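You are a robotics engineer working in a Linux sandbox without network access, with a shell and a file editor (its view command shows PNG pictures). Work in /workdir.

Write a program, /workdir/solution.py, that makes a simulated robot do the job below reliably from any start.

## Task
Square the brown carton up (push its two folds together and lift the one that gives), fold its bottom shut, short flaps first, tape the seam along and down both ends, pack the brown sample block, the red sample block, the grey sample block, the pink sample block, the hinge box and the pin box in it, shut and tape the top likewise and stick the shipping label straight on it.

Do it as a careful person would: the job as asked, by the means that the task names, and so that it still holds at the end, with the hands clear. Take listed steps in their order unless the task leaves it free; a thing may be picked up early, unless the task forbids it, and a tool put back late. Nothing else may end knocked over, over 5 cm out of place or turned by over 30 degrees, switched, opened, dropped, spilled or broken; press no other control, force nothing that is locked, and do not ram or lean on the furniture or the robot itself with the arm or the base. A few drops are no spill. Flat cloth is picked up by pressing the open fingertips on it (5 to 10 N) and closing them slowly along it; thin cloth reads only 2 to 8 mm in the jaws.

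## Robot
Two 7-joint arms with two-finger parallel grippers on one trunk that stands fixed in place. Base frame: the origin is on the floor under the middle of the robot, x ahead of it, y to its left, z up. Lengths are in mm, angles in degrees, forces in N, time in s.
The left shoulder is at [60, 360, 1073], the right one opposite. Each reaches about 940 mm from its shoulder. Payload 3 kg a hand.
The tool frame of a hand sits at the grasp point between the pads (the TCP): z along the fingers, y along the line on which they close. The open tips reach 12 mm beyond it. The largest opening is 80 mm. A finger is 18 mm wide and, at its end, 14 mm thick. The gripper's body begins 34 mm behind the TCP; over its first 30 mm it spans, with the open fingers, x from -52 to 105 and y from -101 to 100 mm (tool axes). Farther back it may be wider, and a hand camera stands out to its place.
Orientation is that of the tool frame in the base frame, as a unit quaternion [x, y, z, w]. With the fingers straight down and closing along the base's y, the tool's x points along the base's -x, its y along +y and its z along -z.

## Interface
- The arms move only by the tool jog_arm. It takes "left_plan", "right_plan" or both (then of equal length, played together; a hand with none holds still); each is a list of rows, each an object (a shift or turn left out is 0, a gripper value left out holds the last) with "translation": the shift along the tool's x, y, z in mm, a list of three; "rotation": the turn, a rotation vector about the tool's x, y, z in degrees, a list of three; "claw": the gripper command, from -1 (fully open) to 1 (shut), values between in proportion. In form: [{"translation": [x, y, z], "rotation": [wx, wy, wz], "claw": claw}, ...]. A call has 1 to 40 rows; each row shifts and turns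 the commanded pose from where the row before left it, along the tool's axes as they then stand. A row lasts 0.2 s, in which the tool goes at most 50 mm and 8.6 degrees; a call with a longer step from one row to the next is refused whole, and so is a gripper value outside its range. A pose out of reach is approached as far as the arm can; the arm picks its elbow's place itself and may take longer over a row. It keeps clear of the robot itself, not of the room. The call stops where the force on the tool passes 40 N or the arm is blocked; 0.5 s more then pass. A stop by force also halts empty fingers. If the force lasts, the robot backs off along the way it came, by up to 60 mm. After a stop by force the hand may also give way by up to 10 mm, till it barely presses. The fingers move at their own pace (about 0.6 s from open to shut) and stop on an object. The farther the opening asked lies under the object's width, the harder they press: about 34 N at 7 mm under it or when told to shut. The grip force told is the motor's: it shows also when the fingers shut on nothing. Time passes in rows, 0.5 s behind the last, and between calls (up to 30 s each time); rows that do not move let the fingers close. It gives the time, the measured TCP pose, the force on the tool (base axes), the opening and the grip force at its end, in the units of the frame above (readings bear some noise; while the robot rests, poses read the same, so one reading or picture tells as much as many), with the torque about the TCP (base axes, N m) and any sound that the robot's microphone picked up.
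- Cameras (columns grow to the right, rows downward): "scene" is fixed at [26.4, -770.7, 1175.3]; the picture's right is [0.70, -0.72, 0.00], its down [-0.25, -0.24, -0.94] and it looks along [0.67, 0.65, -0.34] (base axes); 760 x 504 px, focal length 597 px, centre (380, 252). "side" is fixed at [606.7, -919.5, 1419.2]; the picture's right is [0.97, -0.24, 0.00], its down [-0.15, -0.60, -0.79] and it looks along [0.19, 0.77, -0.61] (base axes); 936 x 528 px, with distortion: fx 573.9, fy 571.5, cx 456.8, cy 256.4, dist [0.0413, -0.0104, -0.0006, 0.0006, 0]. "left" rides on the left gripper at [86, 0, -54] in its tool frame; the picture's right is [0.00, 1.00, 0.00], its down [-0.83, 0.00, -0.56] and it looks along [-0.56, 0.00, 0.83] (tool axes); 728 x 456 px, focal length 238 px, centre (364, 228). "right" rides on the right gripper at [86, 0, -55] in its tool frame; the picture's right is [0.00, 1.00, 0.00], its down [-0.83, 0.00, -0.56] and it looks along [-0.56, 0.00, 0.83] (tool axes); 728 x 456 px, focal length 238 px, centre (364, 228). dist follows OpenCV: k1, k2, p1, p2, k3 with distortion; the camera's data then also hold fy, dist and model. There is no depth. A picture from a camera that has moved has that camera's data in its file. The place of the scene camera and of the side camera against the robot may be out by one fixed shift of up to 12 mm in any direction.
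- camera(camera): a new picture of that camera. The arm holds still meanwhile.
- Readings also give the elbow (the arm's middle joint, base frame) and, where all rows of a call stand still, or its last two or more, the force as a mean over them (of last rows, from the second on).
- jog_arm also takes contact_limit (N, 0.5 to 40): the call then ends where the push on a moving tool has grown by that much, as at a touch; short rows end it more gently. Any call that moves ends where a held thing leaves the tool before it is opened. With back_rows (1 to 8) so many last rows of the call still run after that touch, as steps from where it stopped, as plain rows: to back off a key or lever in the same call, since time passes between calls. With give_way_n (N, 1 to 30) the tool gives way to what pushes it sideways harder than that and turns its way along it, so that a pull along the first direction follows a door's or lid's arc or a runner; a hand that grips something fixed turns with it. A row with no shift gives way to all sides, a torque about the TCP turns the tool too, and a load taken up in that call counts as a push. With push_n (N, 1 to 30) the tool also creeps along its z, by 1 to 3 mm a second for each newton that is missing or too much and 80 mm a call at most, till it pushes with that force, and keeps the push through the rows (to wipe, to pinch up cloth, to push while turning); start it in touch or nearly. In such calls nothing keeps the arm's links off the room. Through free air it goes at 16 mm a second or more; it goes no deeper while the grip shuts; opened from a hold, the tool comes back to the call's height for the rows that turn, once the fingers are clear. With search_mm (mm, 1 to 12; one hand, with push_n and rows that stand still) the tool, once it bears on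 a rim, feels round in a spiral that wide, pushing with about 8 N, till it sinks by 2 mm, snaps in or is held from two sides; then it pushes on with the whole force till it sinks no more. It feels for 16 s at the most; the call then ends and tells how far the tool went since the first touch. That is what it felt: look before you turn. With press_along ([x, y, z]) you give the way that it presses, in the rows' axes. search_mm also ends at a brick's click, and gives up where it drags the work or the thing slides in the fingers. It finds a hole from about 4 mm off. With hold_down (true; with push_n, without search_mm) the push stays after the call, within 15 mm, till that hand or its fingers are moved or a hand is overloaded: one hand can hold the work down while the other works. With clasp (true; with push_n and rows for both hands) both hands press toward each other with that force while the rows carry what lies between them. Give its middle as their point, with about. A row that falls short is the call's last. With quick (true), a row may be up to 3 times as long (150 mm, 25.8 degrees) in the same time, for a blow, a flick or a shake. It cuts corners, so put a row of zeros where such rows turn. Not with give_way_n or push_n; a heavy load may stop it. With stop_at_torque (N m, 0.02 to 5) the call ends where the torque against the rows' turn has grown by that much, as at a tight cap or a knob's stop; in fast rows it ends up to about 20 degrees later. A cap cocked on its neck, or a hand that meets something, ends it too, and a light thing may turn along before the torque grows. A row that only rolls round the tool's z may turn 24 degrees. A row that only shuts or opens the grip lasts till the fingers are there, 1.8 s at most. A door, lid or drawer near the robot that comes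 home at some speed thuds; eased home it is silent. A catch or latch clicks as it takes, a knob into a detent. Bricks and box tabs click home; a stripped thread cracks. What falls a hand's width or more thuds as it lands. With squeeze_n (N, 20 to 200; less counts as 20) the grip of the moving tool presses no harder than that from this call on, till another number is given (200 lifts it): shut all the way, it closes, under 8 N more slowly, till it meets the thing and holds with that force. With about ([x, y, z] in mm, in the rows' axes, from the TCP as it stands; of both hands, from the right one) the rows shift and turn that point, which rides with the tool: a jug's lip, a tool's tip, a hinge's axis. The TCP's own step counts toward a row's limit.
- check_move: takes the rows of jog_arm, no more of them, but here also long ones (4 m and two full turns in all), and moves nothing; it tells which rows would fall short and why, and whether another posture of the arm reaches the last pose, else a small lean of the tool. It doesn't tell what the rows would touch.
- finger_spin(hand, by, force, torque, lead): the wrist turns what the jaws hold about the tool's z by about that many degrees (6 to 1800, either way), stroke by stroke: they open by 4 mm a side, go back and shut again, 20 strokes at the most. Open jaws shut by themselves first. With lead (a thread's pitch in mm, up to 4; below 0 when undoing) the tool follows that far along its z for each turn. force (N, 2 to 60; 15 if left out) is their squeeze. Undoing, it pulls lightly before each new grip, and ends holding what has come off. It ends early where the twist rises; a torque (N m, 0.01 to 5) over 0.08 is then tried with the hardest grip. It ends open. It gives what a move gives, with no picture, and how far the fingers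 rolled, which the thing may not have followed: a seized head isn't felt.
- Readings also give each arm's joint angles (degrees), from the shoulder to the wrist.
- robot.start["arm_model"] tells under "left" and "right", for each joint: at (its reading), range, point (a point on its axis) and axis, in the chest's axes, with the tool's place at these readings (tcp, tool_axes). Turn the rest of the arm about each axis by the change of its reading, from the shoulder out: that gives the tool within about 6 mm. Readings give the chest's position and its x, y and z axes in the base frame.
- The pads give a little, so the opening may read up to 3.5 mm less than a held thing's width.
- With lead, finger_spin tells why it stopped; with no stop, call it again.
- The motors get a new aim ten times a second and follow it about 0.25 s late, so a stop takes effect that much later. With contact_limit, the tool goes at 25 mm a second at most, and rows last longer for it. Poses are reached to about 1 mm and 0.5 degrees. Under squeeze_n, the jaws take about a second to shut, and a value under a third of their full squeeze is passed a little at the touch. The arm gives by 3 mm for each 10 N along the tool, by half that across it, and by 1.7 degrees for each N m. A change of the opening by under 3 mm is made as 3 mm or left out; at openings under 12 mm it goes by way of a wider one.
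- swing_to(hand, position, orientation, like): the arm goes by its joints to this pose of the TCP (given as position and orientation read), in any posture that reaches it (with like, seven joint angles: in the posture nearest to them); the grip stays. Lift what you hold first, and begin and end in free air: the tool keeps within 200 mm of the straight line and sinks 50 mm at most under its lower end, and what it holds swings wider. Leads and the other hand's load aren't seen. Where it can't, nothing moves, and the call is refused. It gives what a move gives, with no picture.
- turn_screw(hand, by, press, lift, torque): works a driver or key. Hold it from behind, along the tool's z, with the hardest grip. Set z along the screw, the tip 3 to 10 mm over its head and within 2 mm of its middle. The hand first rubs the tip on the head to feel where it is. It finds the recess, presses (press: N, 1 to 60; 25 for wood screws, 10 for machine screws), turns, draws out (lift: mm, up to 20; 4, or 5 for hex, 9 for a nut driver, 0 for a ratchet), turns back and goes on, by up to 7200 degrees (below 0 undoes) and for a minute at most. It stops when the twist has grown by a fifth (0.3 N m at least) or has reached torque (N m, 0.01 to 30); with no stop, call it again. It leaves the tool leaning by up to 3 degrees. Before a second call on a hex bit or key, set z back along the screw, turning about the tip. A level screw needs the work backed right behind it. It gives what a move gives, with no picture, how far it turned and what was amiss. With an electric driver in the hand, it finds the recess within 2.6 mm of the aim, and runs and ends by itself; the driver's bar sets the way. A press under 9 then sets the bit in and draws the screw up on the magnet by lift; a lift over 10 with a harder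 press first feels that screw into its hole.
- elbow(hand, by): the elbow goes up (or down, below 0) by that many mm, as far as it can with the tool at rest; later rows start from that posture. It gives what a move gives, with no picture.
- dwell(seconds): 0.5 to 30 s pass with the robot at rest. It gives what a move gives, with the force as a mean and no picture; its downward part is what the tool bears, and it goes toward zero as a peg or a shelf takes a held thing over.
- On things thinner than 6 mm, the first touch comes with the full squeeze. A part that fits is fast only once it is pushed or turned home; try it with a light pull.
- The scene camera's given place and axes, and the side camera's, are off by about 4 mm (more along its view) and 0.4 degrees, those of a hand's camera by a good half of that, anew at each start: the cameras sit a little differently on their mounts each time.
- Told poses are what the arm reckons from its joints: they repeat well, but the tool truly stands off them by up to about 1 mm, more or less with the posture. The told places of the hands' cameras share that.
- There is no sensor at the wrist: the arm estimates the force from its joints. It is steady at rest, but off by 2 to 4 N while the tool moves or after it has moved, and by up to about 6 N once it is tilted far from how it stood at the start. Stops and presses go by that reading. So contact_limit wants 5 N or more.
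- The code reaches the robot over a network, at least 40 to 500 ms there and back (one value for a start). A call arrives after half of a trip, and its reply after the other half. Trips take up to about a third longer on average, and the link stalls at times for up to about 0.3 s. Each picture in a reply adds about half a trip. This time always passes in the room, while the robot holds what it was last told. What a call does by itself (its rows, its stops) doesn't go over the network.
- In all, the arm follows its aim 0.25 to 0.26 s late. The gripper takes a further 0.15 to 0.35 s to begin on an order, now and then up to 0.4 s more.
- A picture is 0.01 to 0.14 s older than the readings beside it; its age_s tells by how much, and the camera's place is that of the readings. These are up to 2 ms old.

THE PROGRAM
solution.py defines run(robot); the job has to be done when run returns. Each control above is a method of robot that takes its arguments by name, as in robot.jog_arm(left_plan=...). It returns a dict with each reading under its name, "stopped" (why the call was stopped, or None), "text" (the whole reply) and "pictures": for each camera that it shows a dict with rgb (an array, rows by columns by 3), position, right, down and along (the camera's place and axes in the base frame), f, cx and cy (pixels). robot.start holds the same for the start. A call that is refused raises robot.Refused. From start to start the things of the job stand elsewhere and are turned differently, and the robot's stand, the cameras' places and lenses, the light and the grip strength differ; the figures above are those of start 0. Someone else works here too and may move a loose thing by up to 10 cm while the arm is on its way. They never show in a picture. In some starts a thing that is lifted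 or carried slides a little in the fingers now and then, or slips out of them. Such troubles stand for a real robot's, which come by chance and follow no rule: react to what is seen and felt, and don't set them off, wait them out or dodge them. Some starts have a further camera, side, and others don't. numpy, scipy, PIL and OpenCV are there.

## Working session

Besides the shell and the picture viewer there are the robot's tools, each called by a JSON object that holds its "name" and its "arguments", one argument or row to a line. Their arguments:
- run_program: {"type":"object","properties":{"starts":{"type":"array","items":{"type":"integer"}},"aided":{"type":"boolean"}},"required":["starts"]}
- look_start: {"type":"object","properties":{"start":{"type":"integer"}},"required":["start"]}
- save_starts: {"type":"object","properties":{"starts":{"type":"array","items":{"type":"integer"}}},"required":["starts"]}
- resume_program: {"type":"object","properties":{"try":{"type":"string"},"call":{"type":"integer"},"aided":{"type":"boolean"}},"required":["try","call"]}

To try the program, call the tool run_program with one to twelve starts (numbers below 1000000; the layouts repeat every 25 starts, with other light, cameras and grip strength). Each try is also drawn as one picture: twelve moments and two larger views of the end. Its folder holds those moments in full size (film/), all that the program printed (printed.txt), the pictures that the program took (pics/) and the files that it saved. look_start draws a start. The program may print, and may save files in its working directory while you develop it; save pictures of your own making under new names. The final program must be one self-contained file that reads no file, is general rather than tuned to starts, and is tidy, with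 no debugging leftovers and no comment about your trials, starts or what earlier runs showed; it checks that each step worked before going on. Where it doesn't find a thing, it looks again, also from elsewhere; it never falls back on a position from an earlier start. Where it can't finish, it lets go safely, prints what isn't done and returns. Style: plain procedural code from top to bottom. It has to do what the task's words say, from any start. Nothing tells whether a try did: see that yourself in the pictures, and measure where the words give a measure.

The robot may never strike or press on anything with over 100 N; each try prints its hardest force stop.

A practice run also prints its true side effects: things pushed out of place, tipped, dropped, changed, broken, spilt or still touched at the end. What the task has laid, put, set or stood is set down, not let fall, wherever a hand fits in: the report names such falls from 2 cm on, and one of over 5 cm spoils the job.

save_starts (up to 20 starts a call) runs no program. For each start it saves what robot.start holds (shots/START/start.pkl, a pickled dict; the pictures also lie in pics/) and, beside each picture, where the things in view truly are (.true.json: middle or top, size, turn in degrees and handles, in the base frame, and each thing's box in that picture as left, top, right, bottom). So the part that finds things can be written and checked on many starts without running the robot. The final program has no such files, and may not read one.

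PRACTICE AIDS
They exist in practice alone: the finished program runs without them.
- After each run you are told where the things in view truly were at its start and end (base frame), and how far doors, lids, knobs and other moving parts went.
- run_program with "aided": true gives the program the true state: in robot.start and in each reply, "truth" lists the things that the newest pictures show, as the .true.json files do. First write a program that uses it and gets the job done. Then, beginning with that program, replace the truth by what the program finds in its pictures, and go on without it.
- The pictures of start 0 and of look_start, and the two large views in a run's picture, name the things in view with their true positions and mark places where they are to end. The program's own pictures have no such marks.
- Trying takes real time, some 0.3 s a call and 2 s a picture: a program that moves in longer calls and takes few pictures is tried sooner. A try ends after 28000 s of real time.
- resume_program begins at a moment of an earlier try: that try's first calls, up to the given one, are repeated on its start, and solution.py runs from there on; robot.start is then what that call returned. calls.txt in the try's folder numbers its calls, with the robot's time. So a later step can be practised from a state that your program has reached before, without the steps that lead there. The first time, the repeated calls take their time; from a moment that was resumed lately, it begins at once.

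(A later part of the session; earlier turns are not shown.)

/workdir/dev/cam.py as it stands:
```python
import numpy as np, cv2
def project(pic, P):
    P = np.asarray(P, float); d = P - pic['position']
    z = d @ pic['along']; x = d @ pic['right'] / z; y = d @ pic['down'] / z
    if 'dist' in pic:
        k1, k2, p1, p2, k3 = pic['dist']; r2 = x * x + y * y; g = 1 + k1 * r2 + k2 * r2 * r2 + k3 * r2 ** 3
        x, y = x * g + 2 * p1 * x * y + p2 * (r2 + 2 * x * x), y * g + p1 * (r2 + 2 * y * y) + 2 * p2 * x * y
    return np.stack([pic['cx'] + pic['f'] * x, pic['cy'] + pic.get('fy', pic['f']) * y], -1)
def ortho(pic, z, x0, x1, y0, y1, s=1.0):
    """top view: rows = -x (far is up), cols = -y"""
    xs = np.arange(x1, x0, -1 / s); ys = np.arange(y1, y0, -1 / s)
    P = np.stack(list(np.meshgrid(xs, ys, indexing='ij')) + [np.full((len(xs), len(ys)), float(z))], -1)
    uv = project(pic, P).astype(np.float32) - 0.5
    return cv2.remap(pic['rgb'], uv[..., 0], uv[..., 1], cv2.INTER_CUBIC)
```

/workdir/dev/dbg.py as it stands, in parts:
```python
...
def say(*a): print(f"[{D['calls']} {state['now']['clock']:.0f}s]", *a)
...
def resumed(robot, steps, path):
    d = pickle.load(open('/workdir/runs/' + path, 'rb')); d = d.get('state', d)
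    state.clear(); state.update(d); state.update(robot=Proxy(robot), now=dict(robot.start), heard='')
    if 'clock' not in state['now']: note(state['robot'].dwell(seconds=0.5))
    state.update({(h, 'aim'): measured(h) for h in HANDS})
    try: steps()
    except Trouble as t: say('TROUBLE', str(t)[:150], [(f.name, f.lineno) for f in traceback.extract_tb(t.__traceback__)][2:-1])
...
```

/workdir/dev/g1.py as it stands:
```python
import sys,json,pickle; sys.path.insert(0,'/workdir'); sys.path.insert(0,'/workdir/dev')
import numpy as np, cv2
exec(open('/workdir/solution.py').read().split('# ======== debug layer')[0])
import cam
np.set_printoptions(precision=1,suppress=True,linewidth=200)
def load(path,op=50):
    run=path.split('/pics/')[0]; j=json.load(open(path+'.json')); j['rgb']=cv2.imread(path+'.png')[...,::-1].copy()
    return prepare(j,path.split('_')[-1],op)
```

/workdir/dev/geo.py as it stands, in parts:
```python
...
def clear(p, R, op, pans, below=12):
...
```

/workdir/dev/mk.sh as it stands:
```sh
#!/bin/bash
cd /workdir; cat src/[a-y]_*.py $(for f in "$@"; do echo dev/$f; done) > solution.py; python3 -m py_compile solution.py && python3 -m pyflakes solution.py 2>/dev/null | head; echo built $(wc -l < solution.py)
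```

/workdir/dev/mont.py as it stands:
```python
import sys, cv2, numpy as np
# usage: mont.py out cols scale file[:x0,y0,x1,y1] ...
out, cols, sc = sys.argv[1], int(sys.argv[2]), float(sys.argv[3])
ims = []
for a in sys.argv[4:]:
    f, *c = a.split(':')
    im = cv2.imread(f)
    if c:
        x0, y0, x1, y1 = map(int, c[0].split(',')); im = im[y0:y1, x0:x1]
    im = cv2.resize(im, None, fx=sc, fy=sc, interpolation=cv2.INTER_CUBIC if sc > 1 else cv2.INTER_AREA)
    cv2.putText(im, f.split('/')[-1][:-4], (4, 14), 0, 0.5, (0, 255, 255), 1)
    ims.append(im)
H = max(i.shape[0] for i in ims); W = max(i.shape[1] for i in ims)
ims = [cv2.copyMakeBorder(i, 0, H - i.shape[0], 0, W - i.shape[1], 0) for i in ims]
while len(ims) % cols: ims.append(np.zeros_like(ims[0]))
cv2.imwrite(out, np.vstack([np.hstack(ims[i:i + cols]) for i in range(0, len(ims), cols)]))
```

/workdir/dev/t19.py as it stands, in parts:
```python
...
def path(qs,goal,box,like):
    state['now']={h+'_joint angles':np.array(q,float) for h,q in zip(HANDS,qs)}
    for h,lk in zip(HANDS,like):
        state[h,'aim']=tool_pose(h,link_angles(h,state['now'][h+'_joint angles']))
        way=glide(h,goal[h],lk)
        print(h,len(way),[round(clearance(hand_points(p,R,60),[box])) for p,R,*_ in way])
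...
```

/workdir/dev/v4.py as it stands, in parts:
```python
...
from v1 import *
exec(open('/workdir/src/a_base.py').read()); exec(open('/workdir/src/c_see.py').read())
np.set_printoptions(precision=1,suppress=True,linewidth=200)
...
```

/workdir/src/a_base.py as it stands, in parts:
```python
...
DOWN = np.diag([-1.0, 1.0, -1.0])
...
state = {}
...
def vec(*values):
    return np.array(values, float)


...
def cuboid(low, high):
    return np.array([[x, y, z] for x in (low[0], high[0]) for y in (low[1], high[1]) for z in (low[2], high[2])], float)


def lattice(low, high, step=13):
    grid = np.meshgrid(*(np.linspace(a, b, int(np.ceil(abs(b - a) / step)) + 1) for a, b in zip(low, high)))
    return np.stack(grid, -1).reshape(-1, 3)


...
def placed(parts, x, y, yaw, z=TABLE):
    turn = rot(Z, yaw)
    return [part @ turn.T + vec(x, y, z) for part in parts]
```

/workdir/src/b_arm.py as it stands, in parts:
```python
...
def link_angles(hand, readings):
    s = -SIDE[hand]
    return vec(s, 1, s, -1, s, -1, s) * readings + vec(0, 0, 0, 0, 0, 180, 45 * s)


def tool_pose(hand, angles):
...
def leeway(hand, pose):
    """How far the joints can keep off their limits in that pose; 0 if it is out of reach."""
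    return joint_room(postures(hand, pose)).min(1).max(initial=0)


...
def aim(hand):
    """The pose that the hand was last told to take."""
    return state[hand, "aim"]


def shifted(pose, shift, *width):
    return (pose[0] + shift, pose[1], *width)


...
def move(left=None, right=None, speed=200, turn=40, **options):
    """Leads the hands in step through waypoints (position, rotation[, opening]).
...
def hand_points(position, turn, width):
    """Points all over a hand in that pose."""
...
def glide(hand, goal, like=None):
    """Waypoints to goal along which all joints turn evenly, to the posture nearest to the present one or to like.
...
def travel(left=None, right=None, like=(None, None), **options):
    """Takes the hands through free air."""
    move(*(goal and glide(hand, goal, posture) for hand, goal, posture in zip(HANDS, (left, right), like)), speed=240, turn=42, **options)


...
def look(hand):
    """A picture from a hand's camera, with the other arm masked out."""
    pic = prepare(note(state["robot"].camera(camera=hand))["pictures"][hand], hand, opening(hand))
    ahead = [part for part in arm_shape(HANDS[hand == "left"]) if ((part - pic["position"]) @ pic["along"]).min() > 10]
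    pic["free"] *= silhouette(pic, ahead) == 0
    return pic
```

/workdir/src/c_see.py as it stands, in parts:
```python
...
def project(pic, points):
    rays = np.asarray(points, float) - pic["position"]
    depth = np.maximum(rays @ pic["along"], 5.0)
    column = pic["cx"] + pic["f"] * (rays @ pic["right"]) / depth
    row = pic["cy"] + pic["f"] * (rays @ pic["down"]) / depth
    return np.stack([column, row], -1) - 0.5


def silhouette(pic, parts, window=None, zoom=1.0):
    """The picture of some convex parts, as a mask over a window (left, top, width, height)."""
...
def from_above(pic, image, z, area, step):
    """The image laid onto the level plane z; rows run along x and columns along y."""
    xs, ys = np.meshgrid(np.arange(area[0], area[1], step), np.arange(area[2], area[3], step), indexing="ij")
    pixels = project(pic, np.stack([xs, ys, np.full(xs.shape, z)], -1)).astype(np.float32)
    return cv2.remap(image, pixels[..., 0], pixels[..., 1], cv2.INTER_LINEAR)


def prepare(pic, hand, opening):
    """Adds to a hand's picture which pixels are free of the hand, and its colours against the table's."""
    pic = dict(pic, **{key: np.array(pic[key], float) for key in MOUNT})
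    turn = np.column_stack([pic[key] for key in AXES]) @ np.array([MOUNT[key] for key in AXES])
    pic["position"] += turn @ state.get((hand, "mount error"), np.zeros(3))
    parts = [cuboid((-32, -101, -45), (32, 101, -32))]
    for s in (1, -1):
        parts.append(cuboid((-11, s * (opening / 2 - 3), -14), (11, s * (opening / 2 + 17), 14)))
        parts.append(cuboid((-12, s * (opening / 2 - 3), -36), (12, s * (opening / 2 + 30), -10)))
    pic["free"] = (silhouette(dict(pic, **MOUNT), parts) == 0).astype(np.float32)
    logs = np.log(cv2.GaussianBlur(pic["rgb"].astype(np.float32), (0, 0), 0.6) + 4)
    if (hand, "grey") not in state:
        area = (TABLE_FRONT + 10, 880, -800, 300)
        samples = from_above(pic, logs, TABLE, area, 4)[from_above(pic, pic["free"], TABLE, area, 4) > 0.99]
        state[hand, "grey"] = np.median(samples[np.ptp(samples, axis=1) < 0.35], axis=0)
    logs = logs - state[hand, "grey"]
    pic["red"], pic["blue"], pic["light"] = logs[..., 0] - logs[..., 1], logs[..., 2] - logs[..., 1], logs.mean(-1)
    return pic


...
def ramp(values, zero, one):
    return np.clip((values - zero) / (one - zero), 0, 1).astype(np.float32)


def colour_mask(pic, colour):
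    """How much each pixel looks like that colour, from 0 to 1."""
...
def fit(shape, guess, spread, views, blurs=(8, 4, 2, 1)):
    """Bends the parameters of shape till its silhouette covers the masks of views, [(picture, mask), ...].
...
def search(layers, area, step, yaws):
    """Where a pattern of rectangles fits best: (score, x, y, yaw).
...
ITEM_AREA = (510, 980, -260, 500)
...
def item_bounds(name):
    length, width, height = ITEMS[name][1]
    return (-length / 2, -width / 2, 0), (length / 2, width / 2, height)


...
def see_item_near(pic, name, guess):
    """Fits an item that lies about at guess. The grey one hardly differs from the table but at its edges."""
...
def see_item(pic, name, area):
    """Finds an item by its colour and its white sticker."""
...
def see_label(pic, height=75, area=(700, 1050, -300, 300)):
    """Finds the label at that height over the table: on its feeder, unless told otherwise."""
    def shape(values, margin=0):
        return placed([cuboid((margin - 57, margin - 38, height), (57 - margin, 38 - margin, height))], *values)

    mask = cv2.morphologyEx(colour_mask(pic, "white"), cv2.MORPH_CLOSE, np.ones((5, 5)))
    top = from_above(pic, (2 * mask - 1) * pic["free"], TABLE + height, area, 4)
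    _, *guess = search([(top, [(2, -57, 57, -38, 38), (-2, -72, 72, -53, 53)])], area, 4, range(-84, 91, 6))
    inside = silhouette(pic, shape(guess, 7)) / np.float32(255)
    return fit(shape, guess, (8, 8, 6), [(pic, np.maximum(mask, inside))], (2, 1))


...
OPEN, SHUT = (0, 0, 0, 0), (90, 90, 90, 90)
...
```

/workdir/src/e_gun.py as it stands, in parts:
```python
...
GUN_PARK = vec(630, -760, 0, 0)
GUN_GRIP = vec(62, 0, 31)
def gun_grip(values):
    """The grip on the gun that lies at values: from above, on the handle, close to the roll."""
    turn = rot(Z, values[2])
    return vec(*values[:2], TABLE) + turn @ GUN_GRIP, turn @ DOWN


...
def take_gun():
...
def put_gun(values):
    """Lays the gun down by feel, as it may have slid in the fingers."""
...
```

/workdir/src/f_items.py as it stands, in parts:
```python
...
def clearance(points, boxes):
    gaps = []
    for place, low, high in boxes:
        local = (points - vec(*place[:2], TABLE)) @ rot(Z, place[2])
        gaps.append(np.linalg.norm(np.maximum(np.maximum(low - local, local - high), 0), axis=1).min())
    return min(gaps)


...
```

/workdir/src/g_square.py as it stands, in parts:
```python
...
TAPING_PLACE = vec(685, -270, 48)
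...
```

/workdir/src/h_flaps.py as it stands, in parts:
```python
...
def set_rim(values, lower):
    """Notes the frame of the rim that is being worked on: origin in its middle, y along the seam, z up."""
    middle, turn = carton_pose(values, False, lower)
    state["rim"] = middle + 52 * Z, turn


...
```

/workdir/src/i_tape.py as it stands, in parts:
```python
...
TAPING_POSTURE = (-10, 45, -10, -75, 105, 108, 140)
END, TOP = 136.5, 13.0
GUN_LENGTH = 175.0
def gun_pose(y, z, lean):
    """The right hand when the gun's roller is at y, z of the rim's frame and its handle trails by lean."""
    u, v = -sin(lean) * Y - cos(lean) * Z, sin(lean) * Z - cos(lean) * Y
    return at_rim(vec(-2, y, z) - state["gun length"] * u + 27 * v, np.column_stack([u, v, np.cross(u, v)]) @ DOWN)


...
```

{"name": "resume_program", "arguments": {
  "try": "078_start10",
  "call": 106
}}

```text
start 10: the program ran to its end; ended at 389 s after 77 calls; force stops 0; side effects: sp carton back bottom is still touched; sp carton front bottom is still touched; sp gun is still touched; picture: runs/079_start10/film.png
truly, at the start (base frame, mm): brown carton middle [711.0, -150.0, 742.0], turned -84.0 degrees; sample block middle [588.0, 148.0, 751.0], turned 8.0 degrees; brown carton inside top [667.0, -155.0, 828.0], turned -84.0 degrees; sample block middle [708.0, 277.0, 751.0], turned 64.0 degrees; sample block middle [619.0, 32.0, 751.0], turned -85.0 degrees; sample block middle [611.0, 264.0, 751.0], turned -4.0 degrees; hinge box middle [751.0, 130.0, 756.0], turned -81.0 degrees; pin box middle [870.0, 239.0, 756.0], turned 147.0 degrees; shipping label middle [844.0, 101.0, 815.0], turned -100.0 degrees; brown carton left bottom flap middle [618.0, -125.0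, 749.0], turned to 0.0 degrees (shut 90.0, open 0.0); brown carton front bottom flap middle [618.0, -160.0, 742.0], turned to 0.0 degrees (shut 90.0, open 0.0); brown carton left wall middle [708.0, -115.0, 749.0], turned to 2.0 degrees (shut 90.0, open 0.0); brown carton back bottom flap middle [636.0, -329.0, 752.0], turned to 0.0 degrees (shut 90.0, open 0.0); brown carton back wall middle [729.0, -319.0, 752.0], turned to 178.0 degrees (shut 90.0, open 0.0); brown carton left top flap middle [797.0, -106.0, 749.0], turned to 0.0 degrees (shut 90.0, open 0.0); brown carton front top flap middle [805.0, -140.0, 742.0], turned to 0.0 degrees (shut 90.0, open 0.0)
truly, at the end (base frame, mm): brown carton middle [629.0, -329.0, 876.0], turned -38.0 degrees; sample block middle [588.0, 148.0, 751.0], turned 8.0 degrees; brown carton inside top [683.0, -260.0, 921.0], turned -38.0 degrees; sample block middle [708.0, 277.0, 751.0], turned 64.0 degrees; sample block middle [619.0, 32.0, 751.0], turned -85.0 degrees; sample block middle [611.0, 264.0, 751.0], turned -4.0 degrees; hinge box middle [751.0, 130.0, 756.0], turned -81.0 degrees; pin box middle [870.0, 239.0, 756.0], turned 147.0 degrees; shipping label middle [844.0, 101.0, 815.0], turned -100.0 degrees; brown carton left bottom flap middle [622.0, -215.0, 921.0], turned to 93.1 degrees (shut 90.0, open 0.0); red tape gun middle [723.0, -741.0, 814.0], turned 1.0 degrees; brown carton left wall middle [589.0, -187.0, 876.0], turned to 87.8 degrees (shut 90.0, open 0.0); brown carton front bottom flap middle [656.0, -295.0, 927.0], turned to 90.3 degrees (shut 90.0, open 0.0); brown carton back bottom flap middle [715.0, -230.0, 927.0], turned to 90.3 degrees (shut 90.0, open 0.0); brown carton back wall middle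 [741.0, -196.0, 876.0], turned to 92.2 degrees (shut 90.0, open 0.0); brown carton left top flap middle [589.0, -187.0, 787.0], turned to -0.1 degrees (shut 90.0, open 0.0)
truly, parts that move: brown carton left bottom flap turns from 90 (shut) to 0 (open) degrees: 0 at the start, -0.8 to 172 on the way, 93.1 at the end; brown carton front bottom flap turns from 90 (shut) to 0 (open) degrees: 0 at the start, 0 to 90.4 on the way, 90.3 at the end; brown carton left wall turns from 90 (shut) to 0 (open) degrees: 2 at the start, 2 to 95.3 on the way, 87.8 at the end; brown carton back bottom flap turns from 90 (shut) to 0 (open) degrees: 0 at the start, -2.8 to 90.3 on the way, 90.3 at the end; brown carton back wall turns from 90 (shut) to 0 (open) degrees: 178 at the start, 84.7 to 178 on the way, 92.2 at the end; brown carton left top flap turns from 90 (shut) to 0 (open) degrees: 0 at the start, -0.1 to 0 on the way, -0.1 at the end; brown carton front top flap turns from 90 (shut) to 0 (open) degrees: 0 at the start, 0 to 0 on the way, 0 at the end; brown carton right bottom flap turns from 90 (shut) to 0 (open) degrees: -0 at the start, -0.5 to 172 on the way, 92.2 at the end
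[1 242s] grip 20.1 148
[11 259s] 200 150 [149, 149, 150, 150, 150]
[27 291s] new 145
[37 308s] 40 150 [145, 143, 145, 146, 146]
[53 338s] new 149
[61 357s] 40 90 [149, 148, 149, 149]
[77 388s] new 149
```

```bash
cd /workdir && cat > dev/x1.py <<'E'

def run(robot):
    def width(): return round((colour_mask(look("right"), "red")[5:40, 230:500] > 0.5).sum(1).mean())
    def steps():
        set_rim(state['carton'], OPEN); state['gun length'] = GUN_LENGTH; place = GUN_PARK
        for speed, gspeed in ((200, 150), (40, 90)) * 5:
            ws = [width()]
            move(right=shifted(aim("right"), 100 * Z), speed=speed)
            move(right=glide("right", gun_pose(-175, 60, -30), like=TAPING_POSTURE), speed=gspeed, turn=gspeed / 5); ws.append(width())
            touch = shifted(gun_pose(-95, TOP, -2), -45 * state["rim"][1][:, 0])
            move(right=shifted(touch, 30 * Z), speed=100, turn=25); ws.append(width())
            move(right=[gun_pose(-95, 60, -2), gun_pose(-110, 90, 0)], speed=120, turn=30)
            travel(right=shifted(gun_grip(GUN_PARK), 120 * Z)); ws.append(width())
            say(speed, gspeed, ws)
            put_gun(GUN_PARK); take_gun()
    resumed(robot, steps, '078_start10/state_fold_long_flaps.pkl')
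E
bash dev/mk.sh dbg.py x1.py
```

```text
built 1819
```

{"name": "resume_program", "arguments": {
  "try": "078_start10",
  "call": 106
}}

```text
start 10: the program ran to its end; ended at 572 s after 162 calls; force stops 0; side effects: sp carton back bottom is still touched; sp carton front bottom is still touched; picture: runs/080_start10/film.png
truly, at the start (base frame, mm): brown carton middle [711.0, -150.0, 742.0], turned -84.0 degrees; sample block middle [588.0, 148.0, 751.0], turned 8.0 degrees; brown carton inside top [667.0, -155.0, 828.0], turned -84.0 degrees; sample block middle [708.0, 277.0, 751.0], turned 64.0 degrees; sample block middle [619.0, 32.0, 751.0], turned -85.0 degrees; sample block middle [611.0, 264.0, 751.0], turned -4.0 degrees; hinge box middle [751.0, 130.0, 756.0], turned -81.0 degrees; pin box middle [870.0, 239.0, 756.0], turned 147.0 degrees; shipping label middle [844.0, 101.0, 815.0], turned -100.0 degrees; brown carton left bottom flap middle [618.0, -125.0, 749.0], turned to 0.0 degrees (shut 90.0, open 0.0); brown carton front bottom flap middle [618.0, -160.0, 742.0], turned to 0.0 degrees (shut 90.0, open 0.0); brown carton left wall middle [708.0, -115.0, 749.0], turned to 2.0 degrees (shut 90.0, open 0.0); brown carton back bottom flap middle [636.0, -329.0, 752.0], turned to 0.0 degrees (shut 90.0, open 0.0); brown carton back wall middle [729.0, -319.0, 752.0], turned to 178.0 degrees (shut 90.0, open 0.0); brown carton left top flap middle [797.0, -106.0, 749.0], turned to 0.0 degrees (shut 90.0, open 0.0); brown carton front top flap middle [805.0, -140.0, 742.0], turned to 0.0 degrees (shut 90.0, open 0.0)
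truly, at the end (base frame, mm): brown carton middle [629.0, -330.0, 877.0], turned -38.0 degrees; sample block middle [588.0, 148.0, 751.0], turned 8.0 degrees; brown carton inside top [683.0, -262.0, 921.0], turned -38.0 degrees; sample block middle [708.0, 277.0, 751.0], turned 64.0 degrees; sample block middle [619.0, 32.0, 751.0], turned -85.0 degrees; sample block middle [611.0, 264.0, 751.0], turned -4.0 degrees; hinge box middle [751.0, 130.0, 756.0], turned -81.0 degrees; pin box middle [870.0, 239.0, 756.0], turned 147.0 degrees; shipping label middle [844.0, 101.0, 815.0], turned -100.0 degrees; brown carton left bottom flap middle [622.0, -216.0, 921.0], turned to 93.0 degrees (shut 90.0, open 0.0); brown carton left wall middle [590.0, -188.0, 876.0], turned to 87.7 degrees (shut 90.0, open 0.0); brown carton front bottom flap middle [656.0, -296.0, 929.0], turned to 87.6 degrees (shut 90.0, open 0.0); brown carton back bottom flap middle [715.0, -231.0, 929.0], turned to 87.6 degrees (shut 90.0, open 0.0); brown carton back wall middle [741.0, -197.0, 877.0], turned to 92.3 degrees (shut 90.0, open 0.0); brown carton left top flap middle [590.0, -189.0, 787.0], turned to -0.1 degrees (shut 90.0, open 0.0); brown carton right bottom flap middle [748.0, -311.0, 922.0], turned to 92.2 degrees (shut 90.0, open 0.0)
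truly, parts that move: brown carton left bottom flap turns from 90 (shut) to 0 (open) degrees: 0 at the start, 0 to 93.1 on the way, 93 at the end; brown carton front bottom flap turns from 90 (shut) to 0 (open) degrees: 0 at the start, 0 to 90.3 on the way, 87.6 at the end; brown carton left wall turns from 90 (shut) to 0 (open) degrees: 2 at the start, 2 to 87.8 on the way, 87.7 at the end; brown carton back bottom flap turns from 90 (shut) to 0 (open) degrees: 0 at the start, 0 to 90.3 on the way, 87.6 at the end; brown carton back wall turns from 90 (shut) to 0 (open) degrees: 178 at the start, 92.2 to 178 on the way, 92.3 at the end; brown carton left top flap turns from 90 (shut) to 0 (open) degrees: 0 at the start, -0.1 to 0 on the way, -0.1 at the end; brown carton front top flap turns from 90 (shut) to 0 (open) degrees: 0 at the start, 0 to 0 on the way, 0 at the end; brown carton right bottom flap turns from 90 (shut) to 0 (open) degrees: 92.3 at the start, 92.2 to 92.3 on the way, 92.2 at the end
[9 266s] 200 150 [148, 150, 150, 270]
[32 315s] 40 90 [148, 148, 148, 150]
[54 358s] 200 150 [147, 148, 148, 149]
[77 408s] 40 90 [149, 149, 149, 151]
[99 451s] 200 150 [148, 270, 264, 270]
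[122 501s] 40 90 [153, 153, 153, 155]
[145 547s] 200 150 [154, 270, 257, 0]
[162 571s] TROUBLE the tape gun was not found [('take_gun', 801)]
```

```bash
cd /workdir; awk '$1>=140' runs/080_start10/trace.txt | sed -e 's/q\[[^]]*\]//g; s/T\[[^]]*\] //g' | cut -c1-170 | head -12; fs=$(ls runs/080_start10/pics/*_right.png | tail -8 | head -4); python3 dev/mont.py /tmp/m.png 2 0.7 $fs
```

```text
140 536.7 steps [740, -388, 1144] F[-1.4, -1.8, -7.5] o22.1   
142 539.0 steps [777, -361, 1193] F[-1.9, -0.5, -8.8] o22.1   
143 544.3 steps [750, -620, 962] F[-0.1, 1.0, -2.4] o0.0  stopped in row 21 (right hand): the held thing left the tool; the commanded pose is now th heard: thud
144 546.8 steps [692, -761, 891] F[-0.6, 0.8, -1.6] o0.0   
146 548.9 let_gun_go [692, -760, 891] F[-0.4, 0.9, -1.5] o49.6   
147 550.3 find_gun [660, -760, 920] F[0.0, -0.4, -0.9] o49.6   
149 552.1 find_gun [660, -760, 920] F[0.2, -0.2, -1.1] o49.6   
151 555.9 find_gun [659, -400, 1050] F[1.1, -0.2, -1.7] o49.6   
153 558.7 find_gun [660, -600, 1051] F[0.5, 0.7, -0.5] o49.6   
155 561.6 find_gun [660, -761, 920] F[-1.0, 0.1, -1.9] o49.6   
157 563.4 find_gun [660, -760, 920] F[-1.1, 0.3, -1.6] o49.6   
159 567.9 find_gun [659, -401, 1050] F[-0.2, 0.9, -1.8] o49.6   
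```

View /tmp/m.png

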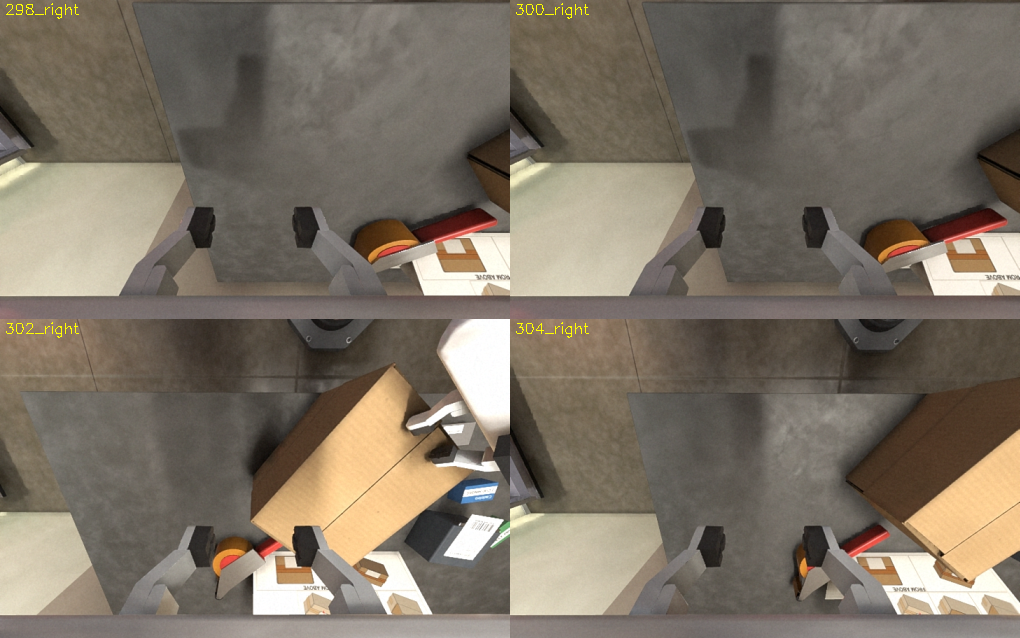

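```bash
cd /workdir && bash dev/mk.sh >/dev/null; cat > /tmp/a.py <<'E'
exec(open('/workdir/dev/g1.py').read())
state.update(pickle.load(open('/workdir/runs/078_start10/state_fold_long_flaps.pkl','rb')))
state['carton'][:3]=TAPING_PLACE; state['carton'][4:]=90; set_rim(state['carton'],OPEN); state['gun length']=175
L={l.split()[0]:l for l in open('/workdir/runs/078_start10/trace.txt')}
def at(k):
    q=json.loads(L[k].split(' q')[-1].split(']')[0]+']'); state['now']={'right_joint angles':q}; state['right','aim']=tool_pose('right',link_angles('right',q)); return link_angles('right',q)
gun=np.vstack([lattice((-60,-12,15),(75,12,45)),lattice((75,-28,0),(182,80,55)),lattice((182,-42,0),(252,10,55))])-GUN_GRIP
box=[(state['carton'],(-90,-125,0),(90,125,192))]
def show(W):
    for w in W:
        g=gun@(w[1]@DOWN).T+w[0]; print(w[0].round(),'z',w[1][:,2].round(2).tolist(),'x',w[1][:,0].round(2).tolist(),'gun maxx',round(g[:,0].max()),'minz',round(g[:,2].min()),'clear',round(clearance(np.vstack([g,hand_points(*w[:2],22)]),box)),'lee',round(leeway('right',w)))
print(at('107')); show(glide("right", gun_pose(-175, 60, -30), like=TAPING_POSTURE)[::2]); print(at('108'),at('109'))
E
python3 /tmp/a.py; grep -h -o "leaflet middle [^;]*" -r runs/078_start*/printed.txt | head -3; python3 - <<'E'
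import pickle,glob
seen=set()
for f in glob.glob('/workdir/runs/078_start*/carton*.pkl'):
    s=f.split('/')[3]
    if s in seen: continue
    t=pickle.load(open(f,'rb'))['truth']
    if 'leaflet' in t: seen.add(s); print(s,{k:v for k,v in t['leaflet'].items() if k in('centre','size','yaw','tilt','foot_top_z')})
E
```

```text
[-35.  46.   4. -72.  -3. 118.  14.]
[ 705. -741.  920.] z [0.04, 0.07, -1.0] x [-0.99, 0.15, -0.03] gun maxx 896 minz 887 clear 223 lee 53
[ 727. -703.  924.] z [0.11, 0.21, -0.97] x [-0.9, 0.44, -0.01] gun maxx 905 minz 885 clear 195 lee 53
[ 750. -666.  934.] z [0.19, 0.34, -0.92] x [-0.73, 0.67, 0.09] gun maxx 902 minz 871 clear 157 lee 53
[ 774. -629.  948.] z [0.28, 0.46, -0.85] x [-0.53, 0.81, 0.26] gun maxx 910 minz 853 clear 106 lee 53
[ 798. -594.  967.] z [0.36, 0.56, -0.75] x [-0.31, 0.83, 0.47] gun maxx 917 minz 836 clear 105 lee 53
[ 822. -562.  992.] z [0.45, 0.64, -0.63] x [-0.1, 0.73, 0.67] gun maxx 919 minz 828 clear 131 lee 53
[ 844. -532. 1020.] z [0.52, 0.7, -0.49] x [0.07, 0.54, 0.84] gun maxx 927 minz 836 clear 119 lee 53
[ 864. -505. 1053.] z [0.59, 0.74, -0.34] x [0.2, 0.27, 0.94] gun maxx 942 minz 863 clear 123 lee 48
[ 882. -482. 1089.] z [0.64, 0.75, -0.17] x [0.3, -0.04, 0.95] gun maxx 954 minz 900 clear 74 lee 34
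[ 896. -463. 1127.] z [0.67, 0.74, 0.0] x [0.37, -0.33, 0.87] gun maxx 964 minz 958 clear 59 lee 24
[-33.  53.  30. -61.  77. 121. 143.] [ -51.   21.   42. -108.   95.  120.   98.]
078_start2 {'centre': [1084.0, -340.0, 873.0], 'size': [420.0, 193.0, 265.0], 'yaw': -90.0, 'tilt': 0, 'foot_top_z': [740.0, 1005.0]}
078_start15 {'centre': [1072.0, -280.0, 873.0], 'size': [420.0, 193.0, 265.0], 'yaw': -71.0, 'tilt': 0, 'foot_top_z': [740.0, 1005.0]}
```

```bash
cd /workdir && awk '$1>=534 && $1<=545' runs/078_start2/trace.txt | sed -e 's/q\[[^]]*\]//g; s/T\[[^]]*\] //g' | cut -c1-150; ls runs/078_start2/pics/*_left.png | tail -12 | xargs -n1 basename | tr '\n' ' '; python3 - <<'E'
exec(open('/workdir/dev/g1.py').read())
import glob
state.update(pickle.load(open('/workdir/runs/078_start2/state_carry_to_labelling_place.pkl','rb'))); print(state['label'])
fs=sorted(glob.glob('/workdir/runs/078_start2/pics/*_left.png'))[-14:]
for f in fs: 
    p=load(f[:-4],80); print(f[-12:],p['position'],see_label(p))
E
```

```text
535 1015.2 take_label [541, -601, 1099] F[-0.7, -0.3, -0.3] o60.0   
536 1018.6 find_label [755, 56, 978] F[0.0, -0.3, 0.3] o80.1   
538 1020.9 back_off [755, 55, 1080] F[-1.5, -0.9, 1.4] o80.1   
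539 1022.0 settle   
540 1025.2 find_carton [608, -85, 1057] F[-1.2, 0.1, 1.3] o80.1  | [608, -551, 1056] F[-1.9, 0.7, -0.7] o60.0   
543 1030.4 take_label [560, 150, 1101] F[-0.2, -0.3, -0.1] o80.1   
544 1035.1 find_label [847, -179, 976] F[-1.4, -0.1, -0.5] o80.1   
476_left.png 488_left.png 495_left.png 503_left.png 512_left.png 575_left.png 578_left.png 588_left.png 592_left.png 596_left.png 609_left.png 621_left.png [868.4  24.6   0.5]
450_left.png [833.3 254.4 910.5] (array([ 957.3, -217.9,  -60.5]), np.float32(0.5578947))
460_left.png [847.5 279.9 911.2] (array([926.4,  94. , -47.1]), np.float32(0.51224947))
476_left.png [ 598.5  159.3 1083.1] (array([ 964.6, -132. ,  -14.6]), np.float32(0.5216495))
488_left.png [ 599.1   60.3 1083.3] (array([ 972.8, -147.9,  -14.3]), np.float32(0.5269631))
495_left.png [ 598.5   61.4 1083.2] (array([ 972.2, -147.8,  -13.5]), np.float32(0.53191495))
503_left.png [ 598.5   64.5 1082.7] (array([ 972.7, -148.4,  -14.2]), np.float32(0.52123547))
512_left.png [ 545.2 -124.3  862.3] (array([ 981.3, -166.4,   -2.3]), np.float32(0.7728938))
575_left.png [ 600.8   73.4 1081.2] (array([ 973.9, -147.3,  -13.9]), np.float32(0.48354936))
578_left.png [ 600.5   73.4 1081.3] (array([ 971.8, -146.6,  -14. ]), np.float32(0.5239043))
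588_left.png [ 599.2    9.9 1083.3] (array([ 962.8, -150.7,  -11.3]), np.float32(0.29014087))
592_left.png [ 662.8   82.5 1010.6] (array([ 960.6, -143.9,  -24.8]), np.float32(0.61379313))
596_left.png [ 599.5   13.2 1083. ] (array([ 965.4, -150.8,  -13.2]), np.float32(0.5849056))
609_left.png [ 599.5   12.9 1082.5] (array([ 961.3, -151. ,  -12.8]), np.float32(0.51080143))
621_left.png [ 599.1   12.2 1083. ] (array([ 959.8, -151.2,  -13.6]), np.float32(0.34931505))
```

```bash
cd /workdir && python3 - <<'E'
exec(open('/workdir/dev/g1.py').read())
state.update(pickle.load(open('/workdir/runs/078_start2/state_carry_to_labelling_place.pkl','rb')))
rows=[]
for k in ('592','588'):
    p=load(f'/workdir/runs/078_start2/pics/{k}_left',80); m=colour_mask(p,'white')
    px=project(p,vec(868,25,815)).astype(int); print(p['red'][px[1]-9:px[1]+9,px[0]-25:px[0]-18].mean(),p['blue'][px[1]-9:px[1]+9,px[0]-25:px[0]-18].mean(),p['light'][px[1]-9:px[1]+9,px[0]-25:px[0]-18].mean(), state['left','grey'])
    rows.append(np.hstack([p['rgb'][...,::-1],np.dstack([np.uint8(255*m)]*3)]))
cv2.imwrite('/tmp/m.png',cv2.resize(np.vstack(rows),None,fx=0.7,fy=0.7,interpolation=cv2.INTER_AREA))
E
```

```text
-0.13515162 0.1320098 0.9446418 [4.7 4.6 4.5]
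0.063477404 -0.07942516 0.41650668 [4.7 4.6 4.5]
```

View /tmp/m.png

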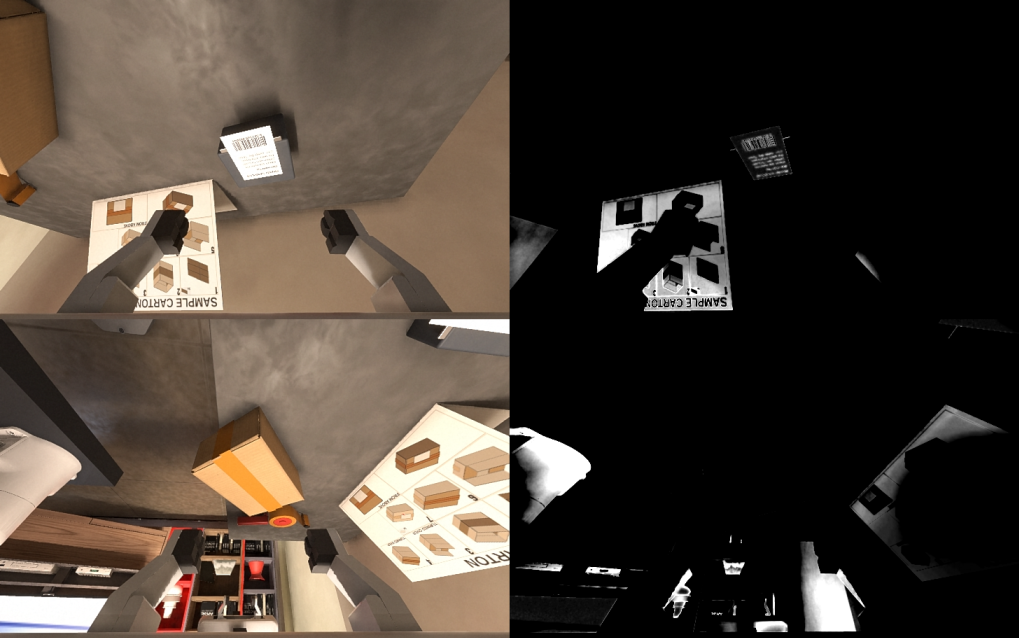

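```bash
cd /workdir && python3 - <<'E'
s=open('src/c_see.py').read()
s=s.replace('''    pic["red"], pic["blue"], pic["light"] = logs[..., 0] - logs[..., 1], logs[..., 2] - logs[..., 1], logs.mean(-1)
''','''    unclipped = ramp(pic["rgb"].min(-1).astype(np.float32), 250, 200)
    pic["red"], pic["blue"] = ((logs[..., k] - logs[..., 1]) * unclipped for k in (0, 2))
    pic["light"] = logs.mean(-1)
''')
s=s.replace('''    _, *guess = search([(top, [(2, -57, 57, -38, 38), (-2, -72, 72, -53, 53)])], area, 4, range(-84, 91, 6))
    inside = silhouette(pic, shape(guess, 7)) / np.float32(255)
    return fit(shape, guess, (8, 8, 6), [(pic, np.maximum(mask, inside))], (2, 1))
''','''    score, *guess = search([(top, [(2, -57, 57, -38, 38), (-2, -72, 72, -53, 53)])], area, 4, range(-84, 91, 6))
    inside = silhouette(pic, shape(guess, 7)) / np.float32(255)
    values, quality = fit(shape, guess, (8, 8, 6), [(pic, np.maximum(mask, inside))], (2, 1))
    state["dbg"] = score
    return values, quality
''')
open('src/c_see.py','w').write(s)
E
bash dev/mk.sh; cat > dev/l1.py <<'E'
exec(open('/workdir/dev/g1.py').read())
import glob,os
from multiprocessing import Pool
def job(run):
    state.clear(); state.update(pickle.load(open(run+'/state_survey.pkl','rb'))); t=state['label']; o=run[-11:]+' '
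    for f in sorted(glob.glob(run+'/pics/*_left.png'))[1:4]:
        v,q=see_label(load(f[:-4],80)); o+=f" {np.abs(v-t).max():.0f}/{q:.2f}/{state['dbg']:.2f}"
    if os.path.exists(run+'/state_carry_to_labelling_place.pkl'):
        c=pickle.load(open(run+'/state_carry_to_labelling_place.pkl','rb'))['carton']; o+=' |'
        fs=sorted(glob.glob(run+'/pics/*_left.png')+glob.glob(run+'/pics/*_right.png'))
        L=[l for l in open(run+'/trace.txt') if 'CAM' in l]; who=[l.split()[2] for l in L]; fs=fs[-len(L):]
        for f,w,l in zip(fs,who,L):
            if w in('find_label','take_label'):
                v,q=see_label(load(f[:-4],80 if w=='find_label' else 0)); o+=f" {w[0]}{np.abs(v-t).max():.0f}/{q:.2f}/{state['dbg']:.2f}"
        if os.path.exists(run+'/state_press_label.pkl'):
            o+=' |'
            for f in [f for f,w in zip(fs,who) if w=='find_carton'][-4:]:
                v,q=see_label(load(f[:-4],24),106,(c[0]-170,c[0]+170,c[1]-170,c[1]+170)); o+=f" {v.round().astype(int).tolist()}/{q:.2f}/{state['dbg']:.2f}"
    return o
with Pool(2) as P:
    for o in P.map(job,sorted(glob.glob('/workdir/runs/07[78]_start*'))): print(o[:260])
E
python3 dev/l1.py
```

```text
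built 1739
/077_start0  0/0.98/1.57 1/0.98/1.06 1/0.99/1.58 | |
/077_start1  1/1.00/0.85 1/1.00/1.54 2/1.00/1.30 | |
/077_start3  0/0.99/1.33 1/0.99/1.05 1/0.99/1.38
/077_start4  0/1.00/1.64 1/0.99/1.07 1/0.99/1.65 | |
/077_start6  0/1.00/1.44 2/0.96/0.71 1/1.00/1.51 | |
/077_start8  0/1.00/0.85 2/0.99/1.53 1/1.00/1.54
078_start10  0/0.99/1.59 0/0.96/1.06 1/0.99/1.41
078_start11  0/1.00/0.92 0/0.99/1.56 0/1.00/1.53 | |
078_start12  0/0.99/1.36 1/0.99/1.38 1/0.99/1.54
078_start14  0/1.00/1.49 0/1.00/0.98 0/1.00/1.37 | |
078_start15  0/1.00/1.60 177/0.23/0.70 0/0.99/1.51 | |
/078_start2  2/0.99/1.55 4/0.99/1.01 1/0.99/1.63 |
/078_start3  0/0.99/1.33 1/0.99/1.05 0/0.99/1.39
/078_start7  0/1.00/1.30 0/0.99/1.35 0/0.99/1.61 | |
/078_start8  0/1.00/0.84 2/0.99/1.55 2/0.99/1.55 | |
/078_start9  0/0.99/1.32 0/1.00/1.15 1/0.99/1.57
```

```bash
cd /workdir && cat > dev/l1.py <<'E'
exec(open('/workdir/dev/g1.py').read())
import glob,os
from multiprocessing import Pool
def job(run):
    if not os.path.exists(run+'/state_carry_to_labelling_place.pkl'): return ''
    state.clear(); state.update(pickle.load(open(run+'/state_carry_to_labelling_place.pkl','rb'))); t=state['label']; o=run[-11:]+' '; c=state['carton']
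    fs=sorted(glob.glob(run+'/pics/*_left.png')+glob.glob(run+'/pics/*_right.png'))[-14:]; on=[]
    for f in fs:
        j=json.load(open(f[:-4]+'.json')); p=np.array(j['position'])
        if abs(p[2]-1010)<8 and abs(p[0]-t[0]+205)<40:
            v,q=see_label(load(f[:-4],80)); o+=f" f{np.abs(v-t).max():.0f}/{q:.2f}/{state['dbg']:.2f}"
        if abs(p[2]-1082)<8 and abs(p[0]-600)<8: on.append(f)
    for f in on[-4:]:
        v,q=see_label(load(f[:-4],24),106,(c[0]-170,c[0]+170,c[1]-170,c[1]+170)); o+=f" {v.round().astype(int).tolist()}/{q:.2f}/{state['dbg']:.2f}"
    return o
with Pool(2) as P:
    for o in P.map(job,sorted(glob.glob('/workdir/runs/07[78]_start*'))):
        if o: print(o[:260])
E
python3 dev/l1.py
```

```text
/077_start0  [593, -348, -57]/0.99/1.44 [592, -351, -54]/1.00/1.57 [593, -348, -57]/0.99/1.43 [592, -351, -54]/1.00/1.57
/077_start1  f2/0.99/1.53 [659, -293, -56]/1.00/1.54 [662, -296, -55]/1.00/1.47 [660, -293, -55]/1.00/1.54 [662, -296, -54]/1.00/1.47
/077_start4  f1/0.99/1.66 [594, -339, -54]/1.00/1.52 [597, -345, -54]/1.00/1.52 [595, -340, -53]/1.00/1.52 [596, -345, -53]/1.00/1.51
/077_start6  f0/0.99/1.55 [595, -340, -55]/1.00/1.50 [597, -346, -55]/1.00/1.57 [596, -340, -53]/1.00/1.50 [597, -346, -55]/1.00/1.58
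078_start11  f1/0.98/1.55 [594, -345, -54]/1.00/1.46 [594, -344, -55]/1.00/1.57 [595, -344, -56]/1.00/1.46 [594, -344, -55]/1.00/1.57
078_start14  f0/1.00/1.61 [594, -342, -54]/1.00/1.49 [593, -343, -54]/1.00/1.50 [593, -342, -54]/1.00/1.49 [593, -344, -53]/1.00/1.52
078_start15  f2/0.99/1.57 [591, -338, -53]/1.00/1.59 [589, -343, -53]/1.00/1.52 [591, -338, -53]/1.00/1.58 [589, -342, -53]/1.00/1.52
/078_start2  [789, -494, 32]/0.99/0.09 [788, -146, -37]/1.00/0.05 [788, -494, 32]/1.00/0.09 [789, -146, -39]/1.00/0.05
/078_start7  f0/0.99/1.64 [590, -339, -53]/1.00/1.49 [590, -343, -54]/1.00/1.55 [589, -340, -54]/1.00/1.48 [590, -343, -54]/1.00/1.54
/078_start8  f2/0.99/1.56 [596, -342, -53]/1.00/1.53 [594, -348, -54]/1.00/1.51 [597, -342, -53]/1.00/1.50 [595, -348, -54]/1.00/1.53
```

```bash
cd /workdir && python3 - <<'E'
s=open('src/c_see.py').read()
s=s.replace('''    state["dbg"] = score
    return values, quality
''','''    return values, quality if score > 1.1 else 0
''')
open('src/c_see.py','w').write(s)
E
bash dev/mk.sh; grep -h "find_items" runs/078_start10/trace.txt | cut -c1-60 | head -12; python3 - <<'E'
exec(open('/workdir/dev/g1.py').read())
import glob
for n in ('survey','turn_carton_over'):
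    state.update(pickle.load(open(f'/workdir/runs/078_start10/state_{n}.pkl','rb'))); print(state['items'])
for f in sorted(glob.glob('/workdir/runs/078_start10/pics/*_left.png')):
    j=json.load(open(f[:-4]+'.json'))
    if int(f[-12:-9])>360 and 1085<j['position'][2]<1110 and j['position'][1]>0:
        p=load(f[:-4],80); print(f[-12:],p['position'],see_item(p,'grey sample block',ITEM_AREA), see_item_near(p,'grey sample block',(619,32,-85)))
E
```

```text
built 1738
319 748.4 find_items [671, 111, 1029] F[0.6, -0.2, -0.4] T[-
454 997.1 find_items [670, 110, 1029] F[0.1, -0.4, -2.0] T[-
479 1046.0 find_items [776, 347, 990] F[-0.1, 0.9, -1.2] T[-
480 1049.9 find_items [670, 112, 1031] F[2.4, -0.5, 0.5] T[0
505 1098.1 find_items [670, 110, 1030] F[0.6, 1.1, 0.5] T[-0
514 1113.4 find_items [670, 110, 1030] F[-2.0, 0.8, -0.2] T[
523 1128.6 find_items [670, 109, 1030] F[1.1, 1.8, -0.1] T[-
{'brown sample block': array([587.8, 148.2,   7. ]), 'red sample block': array([709.1, 276.8,  64. ]), 'grey sample block': array([618.,  32., 276.]), 'pink sample block': array([611.5, 263.8,  -4.3]), 'hinge box': array([751.7, 129.6,  99. ]), 'pin box': array([870.7, 238.4, 147.5])}
{'brown sample block': array([587.8, 148.2,   7. ]), 'red sample block': array([709.1, 276.8,  64. ]), 'grey sample block': array([618.,  32., 276.]), 'pink sample block': array([611.5, 263.8,  -4.3]), 'hinge box': array([751.7, 129.6,  99. ]), 'pin box': array([870.7, 238.4, 147.5])}
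368_left.png [ 594.3  112.1 1098.7] (array([935., -72., 360.]), 0.8878575325012208) (array([618.,  32., -85.]), 1.1255757331848144)
508_left.png [ 592.5  110.8 1098.2] (array([930., -72., 360.]), 0.8044462203979492) (array([618.,  32., -85.]), 1.048548984527588)
535_left.png [ 593.   113.3 1100.7] (array([930., -72., 360.]), 0.8734414100646973) (array([618.,  32., -85.]), 1.1150279998779298)
561_left.png [ 593.2  111.1 1099.4] (array([930., -72., 360.]), 0.8582376480102539) (array([618.,  32., -85.]), 1.113473129272461)
570_left.png [ 593.1  111.  1099.9] (array([929., -75., 360.]), 0.8600176811218262) (array([618.,  31., -85.]), 1.1041733741760253)
579_left.png [ 592.8  111.1 1100.3] (array([930., -75., 360.]), 0.779328203201294) (array([618.,  32., -85.]), 1.042879581451416)
```

```bash
cd /workdir && python3 - <<'E'
exec(open('/workdir/dev/g1.py').read())
state.update(pickle.load(open('/workdir/runs/078_start10/state_survey.pkl','rb')))
p=load('/workdir/runs/078_start10/pics/368_left',80); im=p['rgb'][...,::-1].copy()
for c in ((935,-72,0),(618,32,-85)):
    cv2.polylines(im,[cv2.convexHull(project(p,placed([cuboid(*item_bounds('grey sample block'))],*c)[0]).astype(np.int32))],True,(0,255,0),1)
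cv2.imwrite('/tmp/m.png',np.hstack([im,np.dstack([np.uint8(255*colour_mask(p,'grey'))]*3)]))
E
```

```text
(no output)
```

View /tmp/m.png

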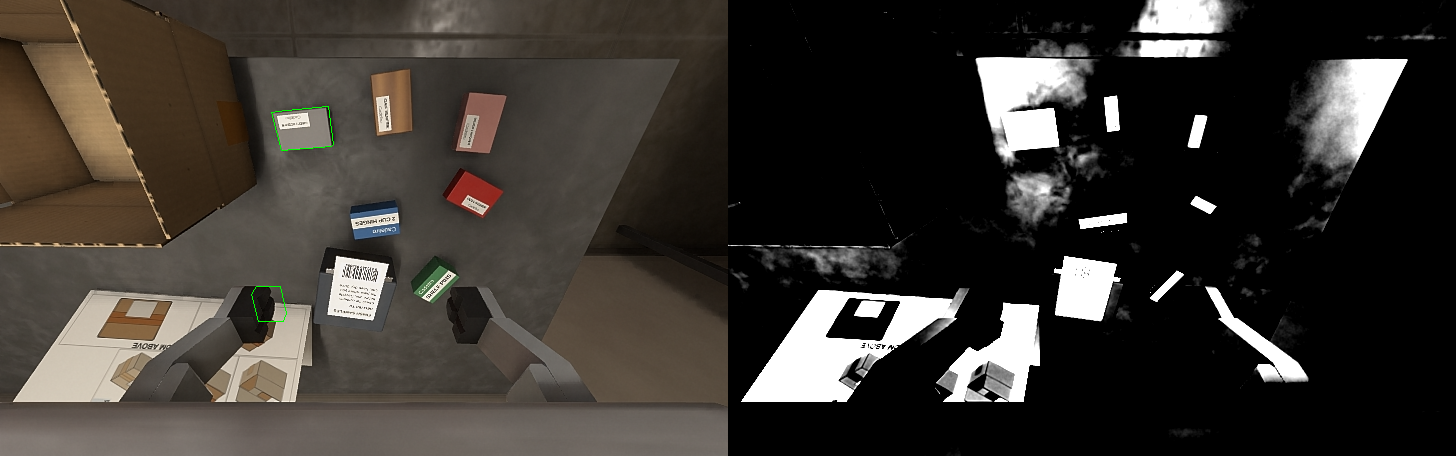

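```bash
cd /workdir; cat > dev/gs.py <<'E'
exec(open('/workdir/dev/g1.py').read())
import glob,os
def cases():
    out=[]
    for run in sorted(glob.glob('/workdir/runs/07[378]_start*')+glob.glob('/workdir/runs/069_start*')):
        if not os.path.exists(run+'/state_survey.pkl'): continue
        s=pickle.load(open(run+'/state_survey.pkl','rb')); fs=sorted(glob.glob(run+'/pics/*_left.png'))
        out+=[(run,f[:-4],s['items']['grey sample block']) for f in fs[1:4]]
        if os.path.exists(run+'/state_turn_carton_over.pkl'):
            s=pickle.load(open(run+'/state_turn_carton_over.pkl','rb'))
            k=[int(l.split()[0]) for l in open(run+'/trace.txt') if 'turn_carton_over' in l][-1]
            for f in fs:
                p=json.load(open(f[:-4]+'.json'))['position']
                if int(f[-12:-9])>k and abs(p[2]-1097)<8 and abs(p[1]-110)<8: out.append((run,f[:-4],s['items']['grey sample block'])); break
    return out
def pic_of(c):
    state.clear(); state.update(pickle.load(open(c[0]+'/state_survey.pkl','rb'))); return load(c[1],80)
if __name__=='__main__':
    C=cases(); print(len(C)); ims=[]
    for c in C:
        p=pic_of(c); x,y,_=c[2]; ims.append(from_above(p,p['rgb'][...,::-1].copy(),762,(x-55,x+55,y-55,y+55),1.1)[:100,:100])
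    ims+=[0*ims[0]]*(-len(ims)%14)
    cv2.imwrite('/tmp/m.png',np.vstack([np.hstack(ims[i:i+14]) for i in range(0,len(ims),14)]))
E
bash dev/mk.sh; python3 dev/gs.py
```

```text
built 1738
82
```

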